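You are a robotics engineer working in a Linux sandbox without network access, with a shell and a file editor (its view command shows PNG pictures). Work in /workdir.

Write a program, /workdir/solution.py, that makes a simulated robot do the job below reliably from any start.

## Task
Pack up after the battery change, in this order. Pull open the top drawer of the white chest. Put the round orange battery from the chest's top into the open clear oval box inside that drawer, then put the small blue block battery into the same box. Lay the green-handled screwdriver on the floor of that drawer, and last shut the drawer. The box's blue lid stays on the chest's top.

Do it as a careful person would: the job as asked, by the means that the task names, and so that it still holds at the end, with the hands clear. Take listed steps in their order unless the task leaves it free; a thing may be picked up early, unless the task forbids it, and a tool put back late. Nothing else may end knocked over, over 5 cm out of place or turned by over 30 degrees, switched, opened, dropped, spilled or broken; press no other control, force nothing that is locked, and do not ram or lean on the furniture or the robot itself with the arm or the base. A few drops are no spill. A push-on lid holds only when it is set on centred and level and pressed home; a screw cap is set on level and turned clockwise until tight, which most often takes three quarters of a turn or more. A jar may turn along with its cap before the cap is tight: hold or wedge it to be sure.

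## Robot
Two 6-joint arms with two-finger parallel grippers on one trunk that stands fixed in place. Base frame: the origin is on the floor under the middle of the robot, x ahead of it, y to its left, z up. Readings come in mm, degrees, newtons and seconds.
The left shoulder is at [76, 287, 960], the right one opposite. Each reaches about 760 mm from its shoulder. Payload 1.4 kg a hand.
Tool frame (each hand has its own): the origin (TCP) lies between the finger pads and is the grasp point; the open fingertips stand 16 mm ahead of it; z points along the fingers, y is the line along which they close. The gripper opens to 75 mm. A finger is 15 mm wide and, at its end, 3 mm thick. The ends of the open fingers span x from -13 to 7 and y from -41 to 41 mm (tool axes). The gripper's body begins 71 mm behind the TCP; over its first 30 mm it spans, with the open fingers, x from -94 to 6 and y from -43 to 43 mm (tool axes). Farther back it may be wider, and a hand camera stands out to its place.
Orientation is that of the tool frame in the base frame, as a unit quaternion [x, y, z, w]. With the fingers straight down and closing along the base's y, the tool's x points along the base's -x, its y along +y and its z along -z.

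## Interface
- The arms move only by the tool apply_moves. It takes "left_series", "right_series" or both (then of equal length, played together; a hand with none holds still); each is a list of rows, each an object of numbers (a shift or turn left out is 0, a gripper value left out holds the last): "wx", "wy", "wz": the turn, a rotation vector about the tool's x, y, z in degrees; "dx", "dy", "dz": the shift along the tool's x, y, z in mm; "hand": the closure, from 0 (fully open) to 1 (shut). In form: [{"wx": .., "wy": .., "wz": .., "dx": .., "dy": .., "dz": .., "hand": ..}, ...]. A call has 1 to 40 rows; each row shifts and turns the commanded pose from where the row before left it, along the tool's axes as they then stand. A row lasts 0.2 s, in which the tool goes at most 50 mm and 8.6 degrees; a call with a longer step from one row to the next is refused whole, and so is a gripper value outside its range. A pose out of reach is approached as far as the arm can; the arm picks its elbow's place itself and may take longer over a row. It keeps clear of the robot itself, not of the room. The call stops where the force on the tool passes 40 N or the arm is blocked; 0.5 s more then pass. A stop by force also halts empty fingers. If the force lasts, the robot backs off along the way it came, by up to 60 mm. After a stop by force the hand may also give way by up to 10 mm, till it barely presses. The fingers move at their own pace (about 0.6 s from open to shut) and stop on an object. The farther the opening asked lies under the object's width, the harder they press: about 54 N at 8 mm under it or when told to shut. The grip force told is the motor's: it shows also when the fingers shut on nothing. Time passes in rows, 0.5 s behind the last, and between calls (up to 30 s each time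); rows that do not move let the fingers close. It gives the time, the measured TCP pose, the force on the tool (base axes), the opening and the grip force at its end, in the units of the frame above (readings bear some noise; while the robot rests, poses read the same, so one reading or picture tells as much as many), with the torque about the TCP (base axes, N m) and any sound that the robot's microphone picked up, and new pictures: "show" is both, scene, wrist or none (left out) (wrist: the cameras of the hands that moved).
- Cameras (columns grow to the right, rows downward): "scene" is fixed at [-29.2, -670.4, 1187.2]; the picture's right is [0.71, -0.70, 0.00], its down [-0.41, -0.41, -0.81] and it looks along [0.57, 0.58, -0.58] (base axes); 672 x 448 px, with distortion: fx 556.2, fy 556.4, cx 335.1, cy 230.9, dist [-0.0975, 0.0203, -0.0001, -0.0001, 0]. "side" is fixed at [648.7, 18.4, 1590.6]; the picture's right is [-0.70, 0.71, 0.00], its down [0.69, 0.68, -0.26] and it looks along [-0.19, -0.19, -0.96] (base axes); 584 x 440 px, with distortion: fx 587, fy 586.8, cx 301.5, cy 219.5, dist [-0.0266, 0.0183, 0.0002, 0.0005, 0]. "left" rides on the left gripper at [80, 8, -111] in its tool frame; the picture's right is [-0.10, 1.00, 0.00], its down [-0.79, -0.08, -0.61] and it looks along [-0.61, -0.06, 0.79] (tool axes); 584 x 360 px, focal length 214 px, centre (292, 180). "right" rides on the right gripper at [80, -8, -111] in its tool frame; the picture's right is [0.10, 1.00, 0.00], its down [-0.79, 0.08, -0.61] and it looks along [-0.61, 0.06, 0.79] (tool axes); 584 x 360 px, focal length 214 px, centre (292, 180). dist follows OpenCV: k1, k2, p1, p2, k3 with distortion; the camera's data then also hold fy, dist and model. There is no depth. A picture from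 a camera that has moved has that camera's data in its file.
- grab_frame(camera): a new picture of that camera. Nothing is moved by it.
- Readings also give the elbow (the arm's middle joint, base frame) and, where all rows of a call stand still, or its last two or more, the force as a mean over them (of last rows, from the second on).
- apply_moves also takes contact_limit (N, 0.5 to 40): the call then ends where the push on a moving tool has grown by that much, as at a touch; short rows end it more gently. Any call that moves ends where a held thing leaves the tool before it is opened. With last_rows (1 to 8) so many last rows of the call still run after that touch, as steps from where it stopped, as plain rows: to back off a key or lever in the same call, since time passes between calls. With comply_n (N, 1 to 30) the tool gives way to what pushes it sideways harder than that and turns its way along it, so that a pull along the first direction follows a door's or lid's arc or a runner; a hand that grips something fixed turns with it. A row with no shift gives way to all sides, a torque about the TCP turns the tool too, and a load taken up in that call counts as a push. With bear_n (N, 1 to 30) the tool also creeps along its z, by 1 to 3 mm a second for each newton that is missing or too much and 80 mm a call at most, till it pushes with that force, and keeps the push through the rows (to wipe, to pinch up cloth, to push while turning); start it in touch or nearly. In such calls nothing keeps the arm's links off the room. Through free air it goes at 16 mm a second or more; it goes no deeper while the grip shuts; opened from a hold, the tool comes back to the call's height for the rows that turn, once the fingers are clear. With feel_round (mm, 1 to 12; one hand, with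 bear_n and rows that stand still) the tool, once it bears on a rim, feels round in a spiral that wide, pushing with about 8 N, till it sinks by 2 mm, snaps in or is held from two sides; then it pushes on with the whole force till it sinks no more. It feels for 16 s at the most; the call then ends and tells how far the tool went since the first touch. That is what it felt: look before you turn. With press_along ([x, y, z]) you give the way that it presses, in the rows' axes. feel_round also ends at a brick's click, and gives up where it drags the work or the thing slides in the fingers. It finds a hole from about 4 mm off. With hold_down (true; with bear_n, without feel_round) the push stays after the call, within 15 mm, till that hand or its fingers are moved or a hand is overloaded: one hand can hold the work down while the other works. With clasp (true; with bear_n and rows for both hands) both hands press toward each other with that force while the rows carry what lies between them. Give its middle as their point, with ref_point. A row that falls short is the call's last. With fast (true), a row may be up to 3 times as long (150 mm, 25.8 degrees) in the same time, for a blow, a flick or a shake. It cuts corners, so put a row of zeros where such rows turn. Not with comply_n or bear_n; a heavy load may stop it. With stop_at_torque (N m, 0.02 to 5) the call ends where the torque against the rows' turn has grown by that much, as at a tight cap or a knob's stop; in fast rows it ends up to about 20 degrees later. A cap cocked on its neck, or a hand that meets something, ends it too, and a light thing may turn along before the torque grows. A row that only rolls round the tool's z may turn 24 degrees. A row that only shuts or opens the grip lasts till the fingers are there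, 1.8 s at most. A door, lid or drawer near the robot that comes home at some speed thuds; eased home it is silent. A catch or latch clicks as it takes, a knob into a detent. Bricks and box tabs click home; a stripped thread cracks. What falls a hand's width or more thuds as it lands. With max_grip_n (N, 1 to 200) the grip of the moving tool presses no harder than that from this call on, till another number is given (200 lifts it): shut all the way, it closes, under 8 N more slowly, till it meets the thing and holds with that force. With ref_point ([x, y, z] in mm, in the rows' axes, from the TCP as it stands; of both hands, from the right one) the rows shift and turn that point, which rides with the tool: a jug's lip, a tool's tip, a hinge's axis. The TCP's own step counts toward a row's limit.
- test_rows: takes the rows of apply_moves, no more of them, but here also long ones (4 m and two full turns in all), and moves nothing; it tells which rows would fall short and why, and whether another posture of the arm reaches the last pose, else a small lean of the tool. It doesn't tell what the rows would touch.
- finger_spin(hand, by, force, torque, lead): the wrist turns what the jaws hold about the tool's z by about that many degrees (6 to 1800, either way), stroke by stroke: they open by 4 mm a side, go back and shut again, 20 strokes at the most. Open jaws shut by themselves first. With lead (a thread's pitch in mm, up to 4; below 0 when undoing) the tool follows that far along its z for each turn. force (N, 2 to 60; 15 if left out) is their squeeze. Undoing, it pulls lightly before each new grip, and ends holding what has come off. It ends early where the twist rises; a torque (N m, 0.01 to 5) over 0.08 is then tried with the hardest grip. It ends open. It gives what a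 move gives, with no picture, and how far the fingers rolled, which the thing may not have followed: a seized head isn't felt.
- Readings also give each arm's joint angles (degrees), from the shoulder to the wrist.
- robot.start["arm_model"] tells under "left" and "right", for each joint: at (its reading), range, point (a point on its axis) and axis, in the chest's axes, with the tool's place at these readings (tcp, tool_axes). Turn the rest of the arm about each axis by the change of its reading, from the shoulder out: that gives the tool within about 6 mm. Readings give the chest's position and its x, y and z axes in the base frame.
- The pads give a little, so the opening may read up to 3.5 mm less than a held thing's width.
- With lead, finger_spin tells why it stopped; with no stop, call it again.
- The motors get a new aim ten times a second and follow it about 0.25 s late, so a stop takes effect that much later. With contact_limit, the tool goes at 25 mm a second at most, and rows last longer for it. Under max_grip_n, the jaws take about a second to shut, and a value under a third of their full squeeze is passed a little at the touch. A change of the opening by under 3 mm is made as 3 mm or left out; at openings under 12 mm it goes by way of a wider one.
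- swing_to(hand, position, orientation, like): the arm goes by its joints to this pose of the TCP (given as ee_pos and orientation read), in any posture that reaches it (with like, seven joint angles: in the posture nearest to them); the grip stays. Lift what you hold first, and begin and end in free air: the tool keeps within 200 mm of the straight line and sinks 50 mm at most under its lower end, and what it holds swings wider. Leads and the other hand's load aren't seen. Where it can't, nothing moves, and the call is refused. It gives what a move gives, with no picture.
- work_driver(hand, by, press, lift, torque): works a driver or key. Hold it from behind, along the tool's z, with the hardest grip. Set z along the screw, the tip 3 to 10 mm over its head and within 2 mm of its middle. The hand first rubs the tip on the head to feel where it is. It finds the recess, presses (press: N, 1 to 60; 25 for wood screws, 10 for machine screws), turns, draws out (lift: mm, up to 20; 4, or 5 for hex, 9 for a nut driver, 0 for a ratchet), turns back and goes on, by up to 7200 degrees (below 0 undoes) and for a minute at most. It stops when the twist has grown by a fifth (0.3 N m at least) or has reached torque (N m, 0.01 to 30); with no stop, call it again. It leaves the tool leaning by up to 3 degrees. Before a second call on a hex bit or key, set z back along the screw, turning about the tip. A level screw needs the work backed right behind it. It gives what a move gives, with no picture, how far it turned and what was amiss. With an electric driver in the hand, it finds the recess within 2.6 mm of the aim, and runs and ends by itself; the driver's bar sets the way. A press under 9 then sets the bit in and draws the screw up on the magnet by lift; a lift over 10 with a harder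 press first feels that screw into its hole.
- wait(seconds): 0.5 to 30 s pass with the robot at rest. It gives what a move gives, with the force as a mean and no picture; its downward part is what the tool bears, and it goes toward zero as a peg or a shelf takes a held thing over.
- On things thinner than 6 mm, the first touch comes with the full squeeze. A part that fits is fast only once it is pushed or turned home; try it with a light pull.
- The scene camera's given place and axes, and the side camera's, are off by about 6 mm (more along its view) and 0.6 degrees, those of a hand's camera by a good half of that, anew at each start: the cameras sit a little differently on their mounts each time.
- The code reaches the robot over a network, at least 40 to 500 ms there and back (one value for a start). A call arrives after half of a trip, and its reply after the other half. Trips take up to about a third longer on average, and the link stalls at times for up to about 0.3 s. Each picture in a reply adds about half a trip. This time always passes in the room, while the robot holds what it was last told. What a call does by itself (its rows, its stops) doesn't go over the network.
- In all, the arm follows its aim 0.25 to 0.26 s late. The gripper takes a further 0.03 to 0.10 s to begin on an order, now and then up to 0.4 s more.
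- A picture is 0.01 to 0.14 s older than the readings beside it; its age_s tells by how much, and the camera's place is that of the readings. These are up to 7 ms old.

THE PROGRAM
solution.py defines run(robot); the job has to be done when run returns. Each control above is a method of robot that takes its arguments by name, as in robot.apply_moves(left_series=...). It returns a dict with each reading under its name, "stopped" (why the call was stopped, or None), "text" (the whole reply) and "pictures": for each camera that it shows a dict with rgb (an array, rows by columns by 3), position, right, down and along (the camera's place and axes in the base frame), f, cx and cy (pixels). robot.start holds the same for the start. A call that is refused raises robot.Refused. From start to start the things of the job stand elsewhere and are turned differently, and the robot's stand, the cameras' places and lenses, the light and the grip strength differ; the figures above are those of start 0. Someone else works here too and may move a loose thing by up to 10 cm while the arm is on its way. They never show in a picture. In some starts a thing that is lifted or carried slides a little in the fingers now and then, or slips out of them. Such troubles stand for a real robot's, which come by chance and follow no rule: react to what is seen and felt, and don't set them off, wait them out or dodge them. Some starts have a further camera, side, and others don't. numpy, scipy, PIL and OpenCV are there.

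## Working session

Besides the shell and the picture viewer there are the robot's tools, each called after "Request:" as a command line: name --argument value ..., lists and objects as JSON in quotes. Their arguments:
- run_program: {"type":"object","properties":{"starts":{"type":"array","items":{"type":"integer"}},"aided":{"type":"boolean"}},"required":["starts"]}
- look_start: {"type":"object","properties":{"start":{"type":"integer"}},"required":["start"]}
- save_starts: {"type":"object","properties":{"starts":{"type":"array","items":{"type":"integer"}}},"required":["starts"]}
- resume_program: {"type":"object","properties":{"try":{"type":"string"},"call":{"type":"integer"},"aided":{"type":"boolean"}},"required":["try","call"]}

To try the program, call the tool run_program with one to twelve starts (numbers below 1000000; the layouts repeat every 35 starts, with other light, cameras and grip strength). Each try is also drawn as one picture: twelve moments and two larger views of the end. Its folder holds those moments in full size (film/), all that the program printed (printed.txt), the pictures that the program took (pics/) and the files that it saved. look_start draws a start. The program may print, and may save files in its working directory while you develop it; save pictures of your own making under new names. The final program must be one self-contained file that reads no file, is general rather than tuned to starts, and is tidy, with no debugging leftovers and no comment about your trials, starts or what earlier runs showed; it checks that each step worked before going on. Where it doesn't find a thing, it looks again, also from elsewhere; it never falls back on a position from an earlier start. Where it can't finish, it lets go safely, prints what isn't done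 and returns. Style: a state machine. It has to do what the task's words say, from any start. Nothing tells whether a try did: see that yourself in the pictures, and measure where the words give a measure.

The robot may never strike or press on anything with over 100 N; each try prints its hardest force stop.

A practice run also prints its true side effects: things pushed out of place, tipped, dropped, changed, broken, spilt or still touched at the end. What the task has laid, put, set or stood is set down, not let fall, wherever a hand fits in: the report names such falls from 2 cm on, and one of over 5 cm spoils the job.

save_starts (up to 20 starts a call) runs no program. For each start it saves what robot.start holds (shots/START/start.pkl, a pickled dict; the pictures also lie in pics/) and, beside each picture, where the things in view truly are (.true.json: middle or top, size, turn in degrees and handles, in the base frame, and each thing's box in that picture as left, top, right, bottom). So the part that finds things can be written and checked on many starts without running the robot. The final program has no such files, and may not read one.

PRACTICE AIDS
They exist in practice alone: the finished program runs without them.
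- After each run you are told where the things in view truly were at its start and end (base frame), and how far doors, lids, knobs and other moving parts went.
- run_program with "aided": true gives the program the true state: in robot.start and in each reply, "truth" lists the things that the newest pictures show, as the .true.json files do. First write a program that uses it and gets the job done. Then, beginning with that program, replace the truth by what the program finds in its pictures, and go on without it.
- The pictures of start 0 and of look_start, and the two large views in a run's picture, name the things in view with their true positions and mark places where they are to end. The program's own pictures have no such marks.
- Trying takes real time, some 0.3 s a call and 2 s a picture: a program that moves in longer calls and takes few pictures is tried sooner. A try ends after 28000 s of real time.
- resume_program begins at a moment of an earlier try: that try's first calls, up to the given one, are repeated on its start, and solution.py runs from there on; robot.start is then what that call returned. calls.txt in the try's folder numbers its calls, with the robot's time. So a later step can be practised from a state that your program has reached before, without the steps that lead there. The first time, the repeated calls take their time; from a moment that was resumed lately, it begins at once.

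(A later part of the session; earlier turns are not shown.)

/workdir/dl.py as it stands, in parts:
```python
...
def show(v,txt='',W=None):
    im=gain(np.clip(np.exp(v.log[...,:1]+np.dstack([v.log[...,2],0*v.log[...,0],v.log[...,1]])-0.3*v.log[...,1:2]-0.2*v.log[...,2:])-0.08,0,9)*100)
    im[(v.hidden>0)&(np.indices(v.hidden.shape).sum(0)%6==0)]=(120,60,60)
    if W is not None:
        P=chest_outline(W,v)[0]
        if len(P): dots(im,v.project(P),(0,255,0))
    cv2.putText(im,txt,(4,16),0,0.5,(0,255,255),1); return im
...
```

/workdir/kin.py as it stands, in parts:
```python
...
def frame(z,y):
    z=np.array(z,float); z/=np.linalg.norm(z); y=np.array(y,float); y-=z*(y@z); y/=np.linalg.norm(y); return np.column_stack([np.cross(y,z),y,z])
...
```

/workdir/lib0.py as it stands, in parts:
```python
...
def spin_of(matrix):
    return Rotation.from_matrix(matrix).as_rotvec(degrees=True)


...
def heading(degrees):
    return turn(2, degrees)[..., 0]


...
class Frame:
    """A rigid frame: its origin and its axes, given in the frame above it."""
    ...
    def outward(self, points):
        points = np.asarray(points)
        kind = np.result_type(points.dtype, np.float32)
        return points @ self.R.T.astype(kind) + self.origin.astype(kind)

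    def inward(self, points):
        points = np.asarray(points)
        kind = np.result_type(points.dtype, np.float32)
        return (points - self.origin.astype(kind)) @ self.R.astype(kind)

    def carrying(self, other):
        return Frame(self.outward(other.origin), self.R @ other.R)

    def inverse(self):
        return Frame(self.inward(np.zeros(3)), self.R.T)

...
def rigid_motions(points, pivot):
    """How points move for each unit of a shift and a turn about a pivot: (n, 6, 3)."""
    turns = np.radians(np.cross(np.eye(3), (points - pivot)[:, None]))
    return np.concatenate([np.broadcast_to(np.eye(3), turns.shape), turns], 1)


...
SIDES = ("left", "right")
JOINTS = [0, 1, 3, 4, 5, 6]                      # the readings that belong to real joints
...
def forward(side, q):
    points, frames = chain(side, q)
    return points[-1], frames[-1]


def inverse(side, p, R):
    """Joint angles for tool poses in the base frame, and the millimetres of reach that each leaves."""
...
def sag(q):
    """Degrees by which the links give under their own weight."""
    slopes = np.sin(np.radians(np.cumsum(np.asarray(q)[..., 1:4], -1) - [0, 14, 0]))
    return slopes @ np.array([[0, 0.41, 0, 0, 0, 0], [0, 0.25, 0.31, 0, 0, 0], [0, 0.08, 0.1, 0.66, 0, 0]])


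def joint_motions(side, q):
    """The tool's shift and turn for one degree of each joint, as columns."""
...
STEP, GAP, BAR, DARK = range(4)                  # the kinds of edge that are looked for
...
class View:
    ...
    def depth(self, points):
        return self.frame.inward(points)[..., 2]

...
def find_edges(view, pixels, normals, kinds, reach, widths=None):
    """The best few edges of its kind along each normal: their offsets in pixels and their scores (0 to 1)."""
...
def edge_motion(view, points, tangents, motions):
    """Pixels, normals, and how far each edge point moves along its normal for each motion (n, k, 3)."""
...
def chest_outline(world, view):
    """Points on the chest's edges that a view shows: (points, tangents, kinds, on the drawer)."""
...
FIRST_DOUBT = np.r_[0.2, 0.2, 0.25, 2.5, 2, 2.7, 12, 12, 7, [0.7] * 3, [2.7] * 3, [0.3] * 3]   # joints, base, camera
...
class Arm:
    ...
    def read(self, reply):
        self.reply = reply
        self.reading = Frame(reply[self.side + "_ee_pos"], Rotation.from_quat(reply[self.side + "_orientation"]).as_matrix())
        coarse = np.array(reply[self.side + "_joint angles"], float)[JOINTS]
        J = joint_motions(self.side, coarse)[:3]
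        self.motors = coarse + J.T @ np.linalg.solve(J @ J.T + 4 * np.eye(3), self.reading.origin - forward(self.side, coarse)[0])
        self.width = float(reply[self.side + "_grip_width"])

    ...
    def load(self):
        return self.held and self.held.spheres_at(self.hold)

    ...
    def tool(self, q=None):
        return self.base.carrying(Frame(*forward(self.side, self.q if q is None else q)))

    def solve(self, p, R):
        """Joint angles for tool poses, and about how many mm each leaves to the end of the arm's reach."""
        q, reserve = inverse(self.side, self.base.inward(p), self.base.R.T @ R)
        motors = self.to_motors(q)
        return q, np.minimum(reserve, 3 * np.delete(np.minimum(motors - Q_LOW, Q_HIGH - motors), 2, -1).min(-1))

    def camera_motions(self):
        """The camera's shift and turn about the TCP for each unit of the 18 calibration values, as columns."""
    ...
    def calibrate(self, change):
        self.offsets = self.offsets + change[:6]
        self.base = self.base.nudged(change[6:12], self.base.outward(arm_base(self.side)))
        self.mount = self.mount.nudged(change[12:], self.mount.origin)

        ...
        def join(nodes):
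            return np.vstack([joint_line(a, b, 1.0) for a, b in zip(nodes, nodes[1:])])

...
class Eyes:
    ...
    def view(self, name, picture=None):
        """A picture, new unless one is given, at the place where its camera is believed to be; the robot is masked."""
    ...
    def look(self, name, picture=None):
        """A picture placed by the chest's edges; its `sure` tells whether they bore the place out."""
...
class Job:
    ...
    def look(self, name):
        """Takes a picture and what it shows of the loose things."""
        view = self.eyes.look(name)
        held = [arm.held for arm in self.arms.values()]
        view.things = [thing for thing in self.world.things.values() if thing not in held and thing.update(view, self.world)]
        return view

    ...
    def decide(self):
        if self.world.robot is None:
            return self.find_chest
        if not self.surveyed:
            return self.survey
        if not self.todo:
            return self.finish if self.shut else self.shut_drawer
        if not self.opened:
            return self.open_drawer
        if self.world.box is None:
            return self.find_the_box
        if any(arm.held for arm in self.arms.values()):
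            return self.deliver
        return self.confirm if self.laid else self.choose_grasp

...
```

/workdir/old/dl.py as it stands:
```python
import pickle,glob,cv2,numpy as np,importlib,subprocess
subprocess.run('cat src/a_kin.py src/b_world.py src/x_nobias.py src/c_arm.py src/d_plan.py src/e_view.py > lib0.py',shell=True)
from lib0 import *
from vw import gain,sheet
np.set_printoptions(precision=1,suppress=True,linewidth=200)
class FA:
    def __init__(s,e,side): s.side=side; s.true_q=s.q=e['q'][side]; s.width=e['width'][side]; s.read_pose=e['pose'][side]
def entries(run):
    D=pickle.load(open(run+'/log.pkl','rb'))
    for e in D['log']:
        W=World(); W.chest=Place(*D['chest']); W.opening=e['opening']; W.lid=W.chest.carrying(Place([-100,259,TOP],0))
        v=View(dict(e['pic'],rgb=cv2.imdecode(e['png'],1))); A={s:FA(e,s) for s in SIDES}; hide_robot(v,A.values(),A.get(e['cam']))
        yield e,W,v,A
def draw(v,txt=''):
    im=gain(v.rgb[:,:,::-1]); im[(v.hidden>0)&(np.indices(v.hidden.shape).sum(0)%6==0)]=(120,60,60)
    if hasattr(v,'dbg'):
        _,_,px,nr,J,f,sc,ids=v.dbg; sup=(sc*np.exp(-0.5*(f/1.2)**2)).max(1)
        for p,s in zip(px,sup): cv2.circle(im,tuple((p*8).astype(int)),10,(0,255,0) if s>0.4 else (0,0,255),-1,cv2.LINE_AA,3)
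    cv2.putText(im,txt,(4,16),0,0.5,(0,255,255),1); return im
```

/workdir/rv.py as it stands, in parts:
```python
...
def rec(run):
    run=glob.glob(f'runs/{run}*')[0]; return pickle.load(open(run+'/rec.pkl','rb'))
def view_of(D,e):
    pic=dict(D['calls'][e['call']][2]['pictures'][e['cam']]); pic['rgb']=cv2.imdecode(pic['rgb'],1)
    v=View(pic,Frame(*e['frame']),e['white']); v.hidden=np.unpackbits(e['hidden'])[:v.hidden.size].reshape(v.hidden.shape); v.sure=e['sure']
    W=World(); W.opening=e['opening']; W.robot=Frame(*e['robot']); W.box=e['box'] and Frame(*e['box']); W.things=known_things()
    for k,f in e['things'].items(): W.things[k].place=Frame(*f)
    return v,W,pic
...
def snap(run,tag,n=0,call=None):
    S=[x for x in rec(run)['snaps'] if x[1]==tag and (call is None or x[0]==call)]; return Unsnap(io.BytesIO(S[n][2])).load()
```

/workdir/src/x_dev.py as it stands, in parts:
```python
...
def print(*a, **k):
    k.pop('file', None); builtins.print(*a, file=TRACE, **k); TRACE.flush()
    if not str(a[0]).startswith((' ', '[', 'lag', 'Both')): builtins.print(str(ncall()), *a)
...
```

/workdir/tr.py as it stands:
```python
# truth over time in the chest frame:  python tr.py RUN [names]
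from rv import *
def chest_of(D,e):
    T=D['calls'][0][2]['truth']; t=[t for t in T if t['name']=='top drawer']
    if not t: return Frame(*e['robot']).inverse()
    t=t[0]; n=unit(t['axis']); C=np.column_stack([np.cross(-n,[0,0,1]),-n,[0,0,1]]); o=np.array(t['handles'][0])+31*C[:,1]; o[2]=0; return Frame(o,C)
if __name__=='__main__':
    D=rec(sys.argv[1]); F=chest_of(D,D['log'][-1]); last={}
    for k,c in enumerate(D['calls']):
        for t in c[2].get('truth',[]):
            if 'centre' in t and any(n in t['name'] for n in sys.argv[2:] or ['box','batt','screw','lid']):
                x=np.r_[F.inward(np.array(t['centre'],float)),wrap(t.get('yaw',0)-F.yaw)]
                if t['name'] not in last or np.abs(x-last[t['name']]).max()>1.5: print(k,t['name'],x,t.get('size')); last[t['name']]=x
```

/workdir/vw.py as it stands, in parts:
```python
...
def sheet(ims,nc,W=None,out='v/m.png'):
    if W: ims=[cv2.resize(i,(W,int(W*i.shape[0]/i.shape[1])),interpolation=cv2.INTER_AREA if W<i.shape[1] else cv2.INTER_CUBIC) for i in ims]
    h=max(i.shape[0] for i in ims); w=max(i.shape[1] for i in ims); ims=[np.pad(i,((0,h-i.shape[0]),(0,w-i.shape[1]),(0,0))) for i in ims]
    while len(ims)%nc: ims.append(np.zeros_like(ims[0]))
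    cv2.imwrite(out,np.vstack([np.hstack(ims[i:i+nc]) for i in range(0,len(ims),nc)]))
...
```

```bash
cd /workdir && export OMP_NUM_THREADS=1 OPENBLAS_NUM_THREADS=1 && cat aims.py; python aims.py runs/015_start12 166 177; python tr.py 015_start12 screw | tail -12; python rv.py 2 015_start12:162,178 016_start18:38,40,42,44
```

```text
from dl import *
np.set_printoptions(precision=2,suppress=True,linewidth=200,formatter={'float':lambda x:f'{x:6.2f}'})
def aims(run):
    C=pickle.load(open(run+'/rec.pkl','rb'))['calls']; r=C[0][2]
    rd=lambda r,s: Frame(r[s+'_ee_pos'],Rotation.from_quat(r[s+'_orientation']).as_matrix())
    cmd={s:rd(r,s) for s in SIDES}; out=[]; last=None
    for k,(n,kw,r) in enumerate(C[1:],1):
        if n=='grab_frame': continue
        for s in SIDES:
            if s+'_series' in kw: last=s
        s=last
        for row in kw.get(s+'_series',[]):
            cmd[s]=cmd[s].carrying(Frame([row.get(x,0) for x in ('dx','dy','dz')],spin([row.get(x,0) for x in ('wx','wy','wz')])))
        if r['stopped'] or 'out of reach' in r['text']: cmd[s]=rd(r,s)
        out.append((k,n,s,len(kw.get(s+'_series',[])),r['t'],inverse(s,cmd[s].origin,cmd[s].R)[0],np.array(r[s+'_joint angles'])[JOINTS],np.array(r[s+'_wrist_force']),'contact_limit' in kw))
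    return out
if __name__=='__main__':
    a,b=int(sys.argv[2]),int(sys.argv[3]); prev=None
    for k,n,s,rows,t,aim,m,F,cl in aims(sys.argv[1]):
        if a<=k<=b and prev is not None: print(k,n[:4],s[0],f'{rows:2d}','c' if cl else ' ',f'{t:6.1f}','daim',aim-prev[0],'dq',m-prev[1],'lead',aim-m)
        prev=aim,m
166 appl r  3    344.3 daim [ -0.00   0.02   1.10   1.06   0.00  -0.00] dq [  0.00   0.20   0.70   1.20  -0.20  -0.20] lead [ -0.07   0.30   0.24  -0.26   0.13  -0.29]
167 appl r  4    345.9 daim [  0.00  -1.46  -0.86  -1.05   0.50   0.67] dq [ -0.10  -0.10  -0.50  -1.10   0.20   0.30] lead [  0.03  -1.06  -0.12  -0.20   0.43   0.08]
168 appl r  2    347.1 daim [  0.24  -0.10   0.65   0.40   0.00  -0.00] dq [  0.20  -0.20   0.60  -0.10   0.10   0.10] lead [  0.07  -0.96  -0.07   0.30   0.33  -0.02]
169 appl r  8 c  351.6 daim [ -0.36  17.03 -15.48  -0.35  -0.03  -0.69] dq [ -0.20  15.50 -15.10  -0.40   0.00  -0.20] lead [ -0.10   0.57  -0.45   0.35   0.30  -0.51]
170 appl r  2    352.8 daim [ -0.08   0.29  -0.23   0.07   0.00  -0.00] dq [  0.00   0.40  -0.30   0.00   0.00   0.00] lead [ -0.17   0.46  -0.38   0.43   0.30  -0.51]
171 appl r  8 c  355.8 daim [ -0.16  13.49 -17.66   4.20  -0.05  -0.21] dq [ -0.30  11.40 -15.80   4.40   0.70  -0.70] lead [ -0.04   2.55  -2.25   0.23  -0.45  -0.02]
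172 appl r  3    357.2 daim [  0.24   1.12  -1.55  -0.70  -1.00   1.07] dq [  0.20   1.80  -3.40   0.50  -0.40   1.30] lead [  0.01   1.87  -0.40  -0.97  -1.05  -0.25]
173 appl r  3    358.5 daim [ -0.00   0.01   1.59  -0.71  -0.31  -0.90] dq [  0.10  -0.10   0.60  -0.90   0.20   0.00] lead [ -0.10   1.98   0.59  -0.78  -1.55  -1.15]
174 appl r  3    359.9 daim [ -0.17   0.01   0.90   1.23   0.00  -0.80] dq [ -0.10  -0.50   1.30  -0.70   0.00  -1.30] lead [ -0.16   2.49   0.19   1.15  -1.55  -0.65]
175 appl r  2    361.1 daim [  0.00  -0.01  -1.20   0.87  -0.00   1.06] dq [  0.00   0.20  -0.60   0.70   0.00   0.20] lead [ -0.16   2.28  -0.40   1.33  -1.55   0.21]
176 appl r  1    362.8 daim [  0.12  -2.62   0.65  -1.56   1.76  -0.38] dq [  0.00  -0.20  -0.10   0.10   0.20  -0.10] lead [ -0.05  -0.14   0.35  -0.33   0.01  -0.08]
177 appl r 10    365.5 daim [  0.31 -29.02  33.30  -2.76  -0.97   0.97] dq [  0.60 -27.80  39.70  -9.50  -1.00   1.30] lead [ -0.33  -1.36  -6.05   6.41   0.04  -0.41]
166 cross-head screwdriver [ 117.4 -148.4  561.  -102. ] [170.0, 18.0, 18.0]
167 cross-head screwdriver [ 108.9 -148.4  563.  -102. ] [170.0, 18.0, 18.0]
168 cross-head screwdriver [ 112.4 -147.7  563.  -103. ] [170.0, 18.0, 18.0]
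169 cross-head screwdriver [ 110.3 -147.   492.  -102. ] [170.0, 18.0, 18.0]
170 cross-head screwdriver [ 110.3 -147.   490.  -102. ] [170.0, 18.0, 18.0]
171 cross-head screwdriver [ 111.7 -142.7  452.  -103. ] [170.0, 18.0, 18.0]
172 cross-head screwdriver [ 105.4 -144.8  446.  -105. ] [170.0, 18.0, 18.0]
174 cross-head screwdriver [ 105.4 -144.8  446.  -102. ] [170.0, 18.0, 18.0]
176 cross-head screwdriver [ 102.5 -146.3  434.  -100. ] [170.0, 18.0, 18.0]
177 cross-head screwdriver [ 132.2 -146.3  434.   -93. ] [170.0, 18.0, 18.0]
187 cross-head screwdriver [132.2 145.1 434.  -93. ] [170.0, 18.0, 18.0]
187 stubby flat screwdriver [128.7 307.  434.   92. ] [90.0, 18.0, 18.0]
```

```bash
cd /workdir && grep -n "look" runs/016_start18/trace.txt | sed -n 12,30p | cut -c1-60
```

```text
24:   look 36 scene sure 0.78 open 292.3  orange [-109.9   6
25:   look 37 side sure 0.82 open 292.0  orange [-110.1   64
27:   look 40 right sure 0.73 open 291.9 doubt 3.2
28:   look 42 right sure 0.84 open 291.7 doubt 3.0 orange [-
29:   look 44 right sure 0.82 open 291.6 doubt 2.8 orange [-
31:   look 47 left sure 0.84 open 291.6 doubt 2.6
32:   look 49 left sure 0.67 open 291.6 doubt 2.7 orange [-1
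33:   look 51 left sure 0.87 open 291.6 doubt 2.5 orange [-1
38:   look 52 scene sure 0.77 open 291.7  orange [-109.9   6
39:   look 53 side sure 0.82 open 291.6  orange [-110.1   64
40:   look 56 right sure 0.87 open 291.6 doubt 2.4 orange [-
41:   look 58 right sure 0.78 open 291.6 doubt 2.5
42:   look 60 right sure 0.83 open 291.6 doubt 2.4 orange [-
44:   look 63 left sure 0.87 open 291.6 doubt 2.2 blue b [ 9
45:   look 65 left sure 0.81 open 291.5 doubt 2.3
46:   look 67 left sure 0.83 open 291.2 doubt 2.4 orange [-1
51:   look 68 scene sure 0.78 open 291.4  orange [-110.    6
52:   look 69 side sure 0.83 open 291.3  blue b [ 91.5  46.5
53:   look 72 right sure 0.92 open 291.3 doubt 2.2
```

View /workdir/v/m.png

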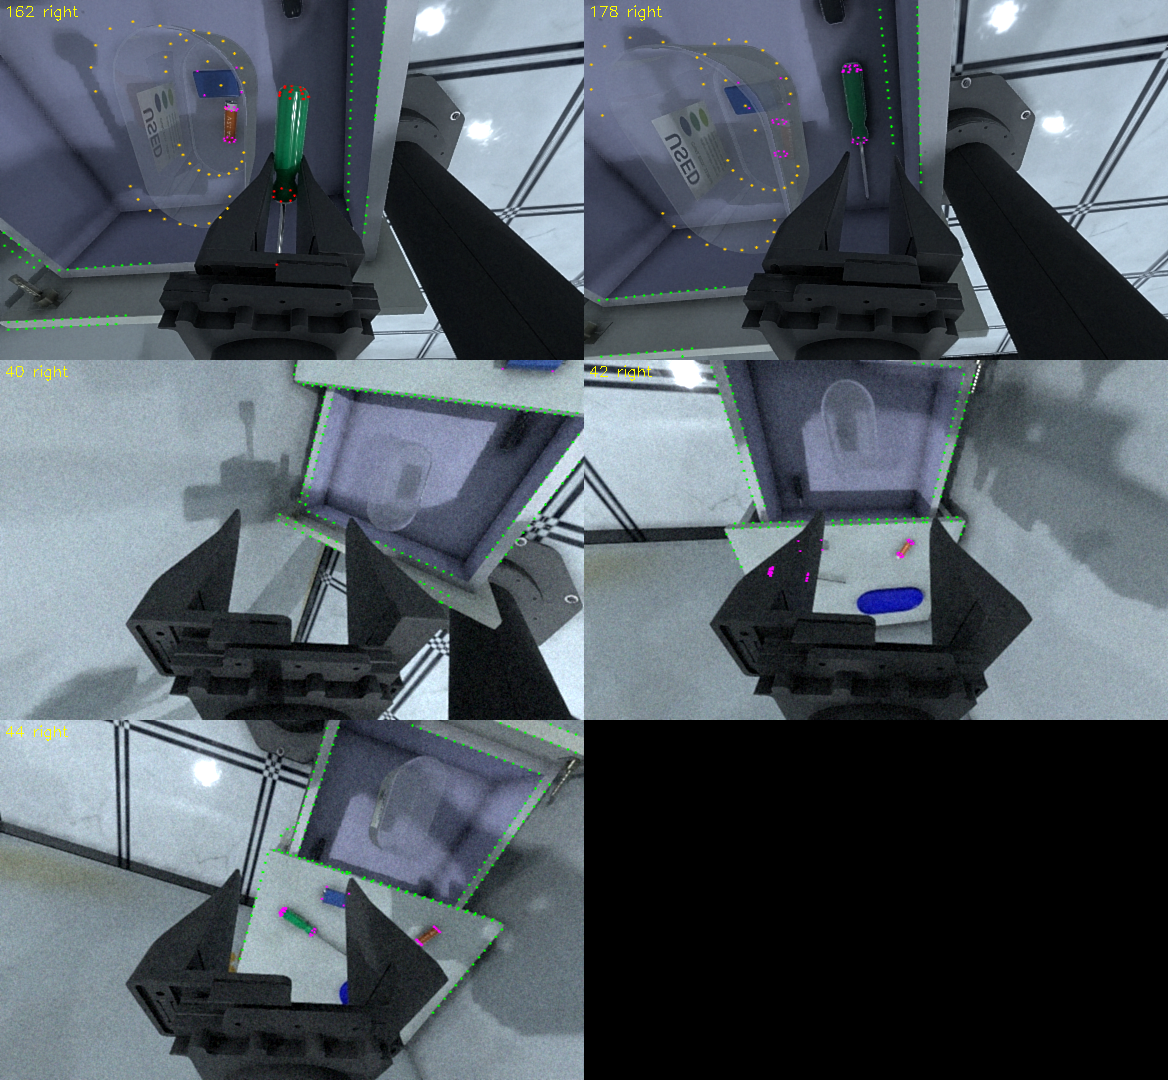

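```bash
cd /workdir && export OMP_NUM_THREADS=1 OPENBLAS_NUM_THREADS=1 && cat > t25.py <<'E'
from rv import *
D=rec('015_start12'); J=snap('015_start12','deliver',call=158); a=J.arms['right']
def pic(k,cam):
    p=dict(D['calls'][k][2]['pictures'][cam]); p['rgb']=cv2.imdecode(p['rgb'],1); return p
reg=register
def register(view,world,pivot,cov):
    r=reg(view,world,pivot,cov); print('  reg sd',np.sqrt(np.diag(cov)),'change',r[0],'support %.2f n %d'%(r[2].mean(),len(r[2]))); return r
ims=[]
for k in (159,162):
    a.read(D['calls'][k-1][2]); v=J.eyes.view('right',pic(k,'right')); ims.append(show(v,'before',J.world)); v=J.eyes.look('right',pic(k,'right')); ims.append(show(v,'after',J.world)); print(k,a.offsets,a.base.origin)
sheet(ims,2)
E
python t25.py
```

```text
159 [-0.1 -0.  -0.1  5.6 -0.8  0.8] [ 379.3 -382.7    0.6]
162 [-0.   0.   0.   5.5 -0.7  0.9] [ 384.5 -381.8    3.2]
```

View /workdir/v/m.png

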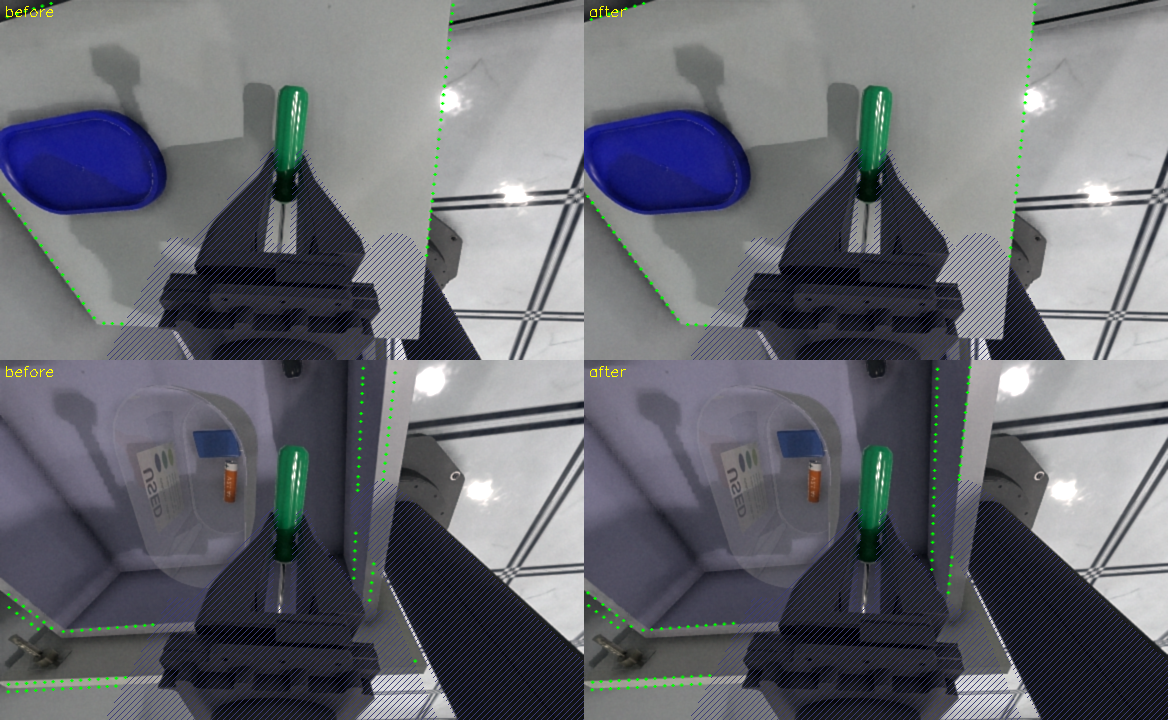

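```bash
cd /workdir && export OMP_NUM_THREADS=1 OPENBLAS_NUM_THREADS=1 && cat > t26.py <<'E'
# per view: joint offsets implied by the registered camera
from tr import *
np.set_printoptions(precision=1,suppress=True,linewidth=200,formatter={'float':lambda x:f'{x:6.1f}'})
def views(run):
    D=pickle.load(open(run+'/rec.pkl','rb')); F=chest_of(D,D['log'][-1]); out=[]
    for e in D['log']:
        if e['cam'] in SIDES and e['sure']:
            r=[c[2] for c in D['calls'][:e['call']+1] if e['cam']+'_ee_pos' in c[2]][-1]; s=e['cam']
            m=np.array(r[s+'_joint angles'])[JOINTS]; tool=F.carrying(Frame(*e['frame'])).carrying(Frame(*e['mount']).inverse())
            p,R=forward(s,m+sag(m)); J=joint_motions(s,m); w=spin_of(tool.R@R.T)
            o=np.linalg.solve(J[3:,3:],w); res=tool.origin-p-J[:3,3:]@o
            out.append((e['call'],s,m,o,res,e['held'] and e['held'][0][:5]))
    return out
if __name__=='__main__':
  for a in sys.argv[1:]:
    V=views(glob.glob(f'runs/{a}')[0])
    for side in SIDES:
        for k,s,m,o,res,h in V:
            if s==side: print(f'{k:3d}',s[0],m,'pitch %4.0f'%m[1:4].sum(),'off',o,'res',res,h or '')
E
python t26.py 015_start12
```

```text
 11 l [  36.7   20.3   55.1   77.9  105.7   -6.8] pitch  153 off [  -1.7    0.7   -3.0] res [  -6.6    0.9    3.6] 
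 13 l [  58.5   28.2   75.6   56.0  120.1   21.4] pitch  160 off [  -1.4    1.1   -3.0] res [  -4.4   -0.7    4.4] 
 16 l [  21.8   95.4   66.5  -14.2   76.1   73.7] pitch  148 off [  -1.5    1.0   -3.1] res [  -1.1   -2.1    5.3] 
 19 l [  21.9   99.1   59.5  -10.8   75.8   73.6] pitch  148 off [  -1.5    0.9   -3.1] res [   0.3   -1.0    6.1] 
 28 l [  -9.8   89.9  124.5  -55.2   61.8   43.7] pitch  159 off [  -1.8    0.8   -3.1] res [  -0.6   -0.9    2.5] 
 34 l [  26.5   62.0   53.2   65.4   92.7   -8.4] pitch  181 off [  -1.7    0.8   -2.7] res [  -4.9   -3.9    5.6] 
 36 l [  42.2   43.6   85.4   48.1   93.2    6.7] pitch  177 off [  -1.3    1.1   -2.8] res [  -4.2   -3.4    3.1] 
 38 l [  30.4   38.9   67.7   73.9   86.0  -11.9] pitch  180 off [  -1.6    0.9   -3.1] res [  -6.1   -3.4    4.7] 
 41 l [  34.0   91.5   41.0    1.8  104.4  -95.6] pitch  134 off [  -1.8    1.0   -3.1] res [  -3.6   -4.0    5.9] 
 45 l [  19.0   83.3   55.2  -10.3   78.6   -4.8] pitch  128 off [  -1.8    0.8   -3.2] res [  -4.4   -5.6    7.5] 
 47 l [  19.3   91.3   46.0  -10.0   78.7   -4.7] pitch  127 off [  -1.6    0.9   -3.2] res [  -4.5   -4.3    8.1] 
 56 l [  19.1   84.2   56.0  -10.1   78.6   -4.8] pitch  130 off [  -1.7    0.9   -3.2] res [  -5.0   -5.3    7.5] orang
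 59 l [  35.9   77.1   80.0   13.8  104.5   66.5] pitch  171 off [  -1.3    1.1   -2.9] res [  -3.2   -5.5    5.1] orang
 77 l [  35.6   76.8   80.0   14.7  103.7   66.8] pitch  172 off [  -1.3    1.2   -2.8] res [  -3.5   -5.8    5.0] 
182 l [  -9.4   89.7  124.3  -53.4   62.1   43.7] pitch  161 off [  -2.1    0.7   -2.9] res [  -2.4   -5.9    2.8] 
184 l [  -9.1   90.7  122.1  -53.4   61.6   44.2] pitch  159 off [  -2.0    0.7   -2.9] res [  -2.6   -5.4    2.6] 
191 l [  21.8   98.4   58.9   -9.8   75.7   73.6] pitch  148 off [  -1.6    1.0   -3.2] res [  -2.0   -3.6    5.6] 
  6 r [  62.3   31.2   71.4   57.2  135.0  -96.5] pitch  160 off [   4.0   -0.3    0.1] res [  13.8   -7.1   -4.3] 
  8 r [  79.4   14.2   83.7   60.7  145.3  -85.6] pitch  159 off [   4.8   -0.4    0.4] res [  17.2   -1.3   -2.3] 
 84 r [  22.2   61.1   85.6    7.8   81.9  -21.1] pitch  154 off [   4.4   -0.6    0.4] res [  20.0   -4.4    2.6] 
 89 r [  35.8   50.8   97.7   14.2  101.5  -81.8] pitch  163 off [   4.7   -0.6    0.4] res [  21.4   -2.9    1.1] 
 93 r [  17.4   55.4   99.8   -0.3   80.3  -27.0] pitch  155 off [   4.5   -0.6    0.3] res [  20.4   -1.4    2.9] 
 95 r [  17.5   61.6   96.5   -3.1   80.1  -26.5] pitch  155 off [   4.4   -0.6    0.3] res [  21.0   -2.0    3.4] 
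105 r [  17.3   56.6   99.7   -0.9   80.1  -27.3] pitch  155 off [   4.5   -0.6    0.4] res [  20.7   -1.5    2.2] blue 
112 r [  -0.4   37.7   47.9   62.2   53.5   58.3] pitch  148 off [   5.0   -0.6    0.4] res [  17.1   -1.8    2.4] 
116 r [  29.2   78.8   48.0   42.6   88.9  -14.5] pitch  169 off [   5.3   -0.5    1.0] res [  21.1   -4.8    5.3] 
118 r [  29.6   84.8   41.5   39.9   89.0  -14.7] pitch  166 off [   5.3   -0.5    1.1] res [  20.7   -6.7    6.0] 
126 r [  29.4   79.8   47.0   40.6   88.4  -14.7] pitch  167 off [   5.2   -0.5    1.0] res [  18.7   -5.6    5.2] blue 
129 r [  44.4   83.8   67.2    1.7  103.7    3.0] pitch  153 off [   5.0   -0.4    0.9] res [  20.2   -6.0    4.3] blue 
141 r [  44.0   84.8   65.9    4.4  103.8    3.8] pitch  155 off [   4.9   -0.5    0.9] res [  20.4   -5.8    3.4] 
146 r [  11.0   78.8   52.8   28.5  100.7 -110.6] pitch  160 off [   5.2   -0.6    1.0] res [  14.1   -7.1    6.2] 
148 r [  10.9   86.8   42.9   28.6  101.2 -111.0] pitch  158 off [   5.3   -0.4    1.2] res [  11.4   -9.5    7.5] 
159 r [  11.0   81.5   50.5   28.5  100.5 -110.9] pitch  160 off [   5.2   -0.3    1.3] res [  13.0   -9.2    6.5] screw
162 r [  50.8   79.8   74.9   19.6   93.9  -72.4] pitch  174 off [   5.4   -0.4    1.1] res [  12.1  -10.3    6.8] screw
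178 r [  50.4   81.0   80.6   14.5   92.8  -72.1] pitch  176 off [   5.4   -0.3    1.1] res [  11.9  -10.8    6.2] 
```

```bash
cd /workdir && export OMP_NUM_THREADS=1 OPENBLAS_NUM_THREADS=1 && cat > t27.py <<'E'
# error of believed places (held or sighted by a hand camera) against truth
from tr import *
import re
NM={'orange battery':('zinc-carbon battery','cell',-4.5,0),'blue battery':('block battery','block',1.9,90),'screwdriver':('cross-head screwdriver','driver',-45.5,0)}
def errs(run):
    D=pickle.load(open(run+'/rec.pkl','rb')); F=chest_of(D,D['log'][-1]); out=[]; prev={}
    for e in D['log']:
        tr={t['name']:t for t in D['calls'][e['call']][2].get('truth',[])}
        for n,(tn,key,off,dy) in NM.items():
            if tn not in tr: continue
            t=tr[tn]; y=t['yaw']-F.yaw+dy; c=F.inward(np.array(t['centre'],float))+heading(y)*off
            if e['held'] and e['held'][0]==n:
                f=Frame(*e['frame']).carrying(Frame(*e['mount']).inverse()).carrying(Frame(*e['held'][1:])); out.append((e['call'],key+'*',f.origin-c))
            elif key in e['things'] and e['cam'] in SIDES and not np.allclose(prev.get(key,0),e['things'][key][0]) and c[2]>600: out.append((e['call'],key,e['things'][key][0]-c))
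        prev={k:v[0] for k,v in e['things'].items()}
    return out
for a in sys.argv[1:]:
    for run in sorted(glob.glob(f'runs/{a}*')):
        print(run[5:],' '.join(f'{k}{n[0]}{"*"*("*" in n)}({d[0]:.0f},{d[1]:.0f},{d[2]:.0f})' for k,n,d in errs(run) if np.linalg.norm(d)>3.5))
E
python t27.py 015 016
```

```text
015_start12 6c(3,-3,-0) 6b(1,-3,-0) 6d(3,-3,-0) 8c(2,-3,-0) 8b(1,-4,-0) 11c(3,-3,-0) 11d(3,-1,-0) 13c(3,-2,-0) 36c(4,-2,-0) 38c(3,-3,-0) 41c(4,-2,-0) 56c*(6,1,2) 59c*(-7,8,-12) 116b(-5,-1,-0) 118b(-6,-1,-0) 126b*(-3,-1,3) 129b*(3,-2,2) 162d*(17,-6,-7)
015_start2 11c(2,-3,-0) 13c(3,-3,-0) 13b(3,-2,-0) 32b(3,-2,-0) 34d(3,-3,-0) 56c*(1,-2,6) 72b(3,-3,-0) 83b*(3,-3,0) 86b*(1,-7,1) 106d(2,-5,-0) 108d(2,-5,-0) 114d*(2,-6,2) 117d*(1,-4,1)
015_start6 6c(2,-4,-0) 8c(3,-5,-0) 11b(3,-4,13) 37c(4,-3,-0) 39c(3,-3,-0) 39b(2,-2,4)
015_start7 6c(4,-2,-0) 8c(3,-3,-0) 11c(4,-3,-0) 11b(1,-4,4) 11d(2,-3,-0) 13b(-0,-3,4) 13d(-1,-4,-0) 51c(4,-1,-0) 51b(4,-1,-0) 53c(4,-1,-0) 55c(3,-2,-0) 79c*(4,2,-1) 112b*(-1,-2,3) 115b*(-1,-4,-1) 120b*(3,-2,-8) 122b*(-1,1,-7) 124b*(0,1,-7) 125b*(0,1,-7) 128b*(-4,-4,-1) 146d(1,-5,-0) 148d(-0,-5,-0) 157d*(0,-6,2) 161d*(3,1,6)
016_start13 11c(3,-2,-0) 13c(4,-0,-0) 63c*(-0,-7,1) 66c*(4,5,-0) 134d*(1,-1,-4) 163d*(3,-3,1)
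016_start18 6c(3,-3,-0) 8c(3,-3,-0) 11c(2,-4,-0) 11d(1,-4,-0) 13c(7,4,-0) 42c(3,-3,-0) 44c(4,-0,-0) 49d(4,-2,-0) 56c(2,-4,-0) 60c(3,-3,-0) 67c(3,-2,-0) 67b(3,2,-0) 74b(2,-2,4) 76c(3,-2,-0) 97c(3,-1,-0) 111c(2,-3,-0) 126c*(4,1,1) 129c*(-4,3,-2) 163b*(-2,-2,-2)
016_start20 6c(3,-5,-0) 8c(3,-4,-0) 8b(4,-1,-0) 8d(5,-2,-0) 11b(4,-2,-0) 13c(2,-3,-0) 58b(4,0,-0) 58d(2,-3,-0) 64c(2,-4,-0) 80c*(8,-10,1) 83c*(11,-5,2) 122b*(7,-4,4) 138d(4,-1,-0) 149d*(4,-0,3) 152d*(3,-4,9)
016_start22 40c(5,-2,-0) 54c*(8,-7,1) 57c*(-2,-4,3) 87d(4,-1,-0) 120d*(3,-4,-1) 123d*(2,-1,-5)
016_start29 6c(3,-2,-0) 6d(3,-2,-0) 8c(3,-2,-0) 8d(3,-2,-0) 11c(3,-2,-0) 39c(4,-2,-0) 56c*(9,-5,1) 59c*(5,-1,9) 97b*(0,-3,5) 133d*(6,0,-1) 137d*(2,-6,2)
016_start3 54b(4,1,-0) 78c*(2,-3,1) 81c*(4,-2,-0) 113b*(3,-3,-2) 132d(3,-2,-0) 134d(3,-2,-0) 142d*(1,-3,3)
016_start31 6c(3,-3,-0) 11c(3,-3,-0) 11d(1,-4,-0) 13c(5,1,-0) 38c(5,-2,-0) 41c(3,-3,-0) 56c*(-0,-5,2) 90b*(-1,-3,2) 124d*(-1,2,3) 127d*(-1,2,-9)
016_start6 6c(3,-4,-0) 8c(2,-5,-0) 11b(2,-4,13) 13d(-2,-3,-0) 38b(4,-0,-0) 42c(2,-3,-0) 57c*(10,-9,0) 60c*(9,-11,7) 73b(4,-2,-0) 85b*(10,2,4) 93b*(1,-4,-4) 95b*(3,-3,-4) 97b*(4,2,-4) 98b*(4,2,-4) 101b*(-6,-0,1) 145d*(2,-2,-4)
```

```bash
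cd /workdir && export OMP_NUM_THREADS=1 OPENBLAS_NUM_THREADS=1 && cat > t28.py <<'E'
# batch fit of the 18 calibration values to all views of one arm
from tr import *
np.set_printoptions(precision=1,suppress=True,linewidth=200,formatter={'float':lambda x:f'{x:5.1f}'})
def load_views(run,side):
    D=rec(run); out=[]
    for e in D['log']:
        if e['cam']==side:
            r=[c[2] for c in D['calls'][:e['call']+1] if side+'_ee_pos' in c[2]][-1]; v,W,_=view_of(D,e); out.append((e,r,v,W))
    return D,out
def batch(run,side,skip=()):
    D,V=load_views(run,side); J=snap(run,'open_drawer'); a=J.arms[side]; total=np.zeros(18); prior=np.linalg.inv(np.diag(FIRST_DOUBT**2)); prior[12:,12:]=np.linalg.inv(a.covariance[12:,12:])
    for it,(reach,blur) in enumerate(((14,5),(12,4),(10,3),(8,2),(8,1.5),(8,1.2),(8,1))):
        A=prior.copy(); b=-prior@total; rows=[]
        for e,r,v,W in V:
            a.read(r); v.frame=a.tool().carrying(a.mount); H=a.camera_motions(); piv=a.tool().origin
            P,T,K,M=chest_outline(W,v)
            if len(P)<12: continue
            px,n,Jv=edge_motion(v,P,T,-rigid_motions(P,piv)); f,s=find_edges(v,px,n,K,reach,np.where(K==BAR,9,2)*v.focal[0]/v.depth(P))
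            pull=s*np.exp(-.5*(f/blur)**2); pull/=pull.sum(1,keepdims=True)+.15; w=pull.sum(1)/(3*blur**2); G=Jv@H
            if e['call'] not in skip: A+=(G.T*w)@G; b+=G.T@((pull*f).sum(1)/(3*blur**2))
            sup=(s*np.exp(-.5*(f/1.2)**2)).max(1).mean(); rows.append((e,sup,v,W,piv,len(P)))
        d=np.linalg.solve(A,b); total+=d; a.calibrate(d)
    print('offsets',a.offsets,'base',a.base.origin-J.world.robot.origin,spin_of(a.base.R@J.world.robot.R.T),'mount',total[12:])
    for e,sup,v,W,piv,n in rows:
        c,_,s=register(v,W,piv,np.diag(np.r_[[3]*3,[.3]*3,.5]**2)); used=Frame(*e['frame'])
        print(e['call'],n,'sup %.2f'%sup,'refit',c[:6],'%.2f'%s.mean(),'| used-batch',used.outward(v.frame.inward(piv))-piv)
if __name__=='__main__': batch(sys.argv[1],sys.argv[2],[int(x) for x in sys.argv[3:]])
E
python t28.py 015_start12 right 162 178
```

```text
offsets [ -0.1   0.8   0.3   3.6  -1.0  -0.4] base [-22.0  15.1   5.8] [ -0.4   0.7  -1.0] mount [  0.0   0.9   0.3   0.4   0.2   0.1]
6 120 sup 0.62 refit [ -2.4  -1.7  -0.9   0.2  -0.1   0.3] 0.74 | used-batch [ -3.0  -5.0  -3.3]
8 101 sup 0.66 refit [ -2.2  -0.7  -1.8   0.2  -0.2   0.4] 0.78 | used-batch [ -6.4  -3.9  -2.5]
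84 126 sup 0.77 refit [ -4.1   1.4   1.2  -0.0  -0.2   0.0] 0.90 | used-batch [-11.3   1.6   2.4]
89 95 sup 0.64 refit [ -7.3  -0.7  -4.4   0.1  -0.0   0.1] 0.86 | used-batch [-11.9   0.5   1.0]
93 168 sup 0.57 refit [  4.5   0.3   1.8   0.2  -0.2   0.5] 0.68 | used-batch [-14.3   1.2   3.0]
95 170 sup 0.50 refit [  4.4   1.3   1.9   0.1  -0.3   0.4] 0.60 | used-batch [-14.3   2.1   3.2]
105 181 sup 0.53 refit [  5.0   0.0   0.8   0.0  -0.3   0.4] 0.62 | used-batch [-14.2   0.9   2.4]
112 98 sup 0.45 refit [ -2.7  -5.6  -1.4  -0.1  -0.3   0.2] 0.79 | used-batch [-11.9  -8.3   2.4]
116 155 sup 0.47 refit [ -0.7   0.6   5.0   0.0  -0.6  -0.5] 0.80 | used-batch [ -7.5   0.2   6.3]
118 143 sup 0.46 refit [  1.7   1.4   4.5  -0.0  -0.7  -0.6] 0.77 | used-batch [ -5.6   1.2   5.9]
126 155 sup 0.53 refit [ -0.2  -0.7   3.2   0.0  -0.7  -0.4] 0.79 | used-batch [ -5.2  -0.6   4.7]
129 136 sup 0.51 refit [ -3.4   2.4   2.1   0.2  -0.4   0.3] 0.86 | used-batch [ -7.0   1.9   2.2]
141 124 sup 0.50 refit [ -1.2   1.8   1.3   0.1  -0.4   0.3] 0.86 | used-batch [ -7.1   1.6   1.4]
146 61 sup 0.45 refit [ -0.7  -2.1   1.6   0.0   0.1  -0.2] 0.76 | used-batch [ -6.1  -1.9   7.7]
148 66 sup 0.50 refit [  3.6  -2.3   2.2   0.1  -0.1  -0.5] 0.78 | used-batch [ -2.0  -2.5   8.1]
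159 55 sup 0.26 refit [  2.8  -0.1   0.6   0.1  -0.1  -0.5] 0.73 | used-batch [ -2.7  -1.1   7.4]
162 90 sup 0.15 refit [ -8.6   2.1  -0.9   0.2  -0.7   0.0] 0.80 | used-batch [  5.8  -0.3   4.5]
178 73 sup 0.36 refit [  0.0   1.7  -3.6   0.1  -0.4  -0.1] 0.68 | used-batch [  6.1   0.8   3.7]
```

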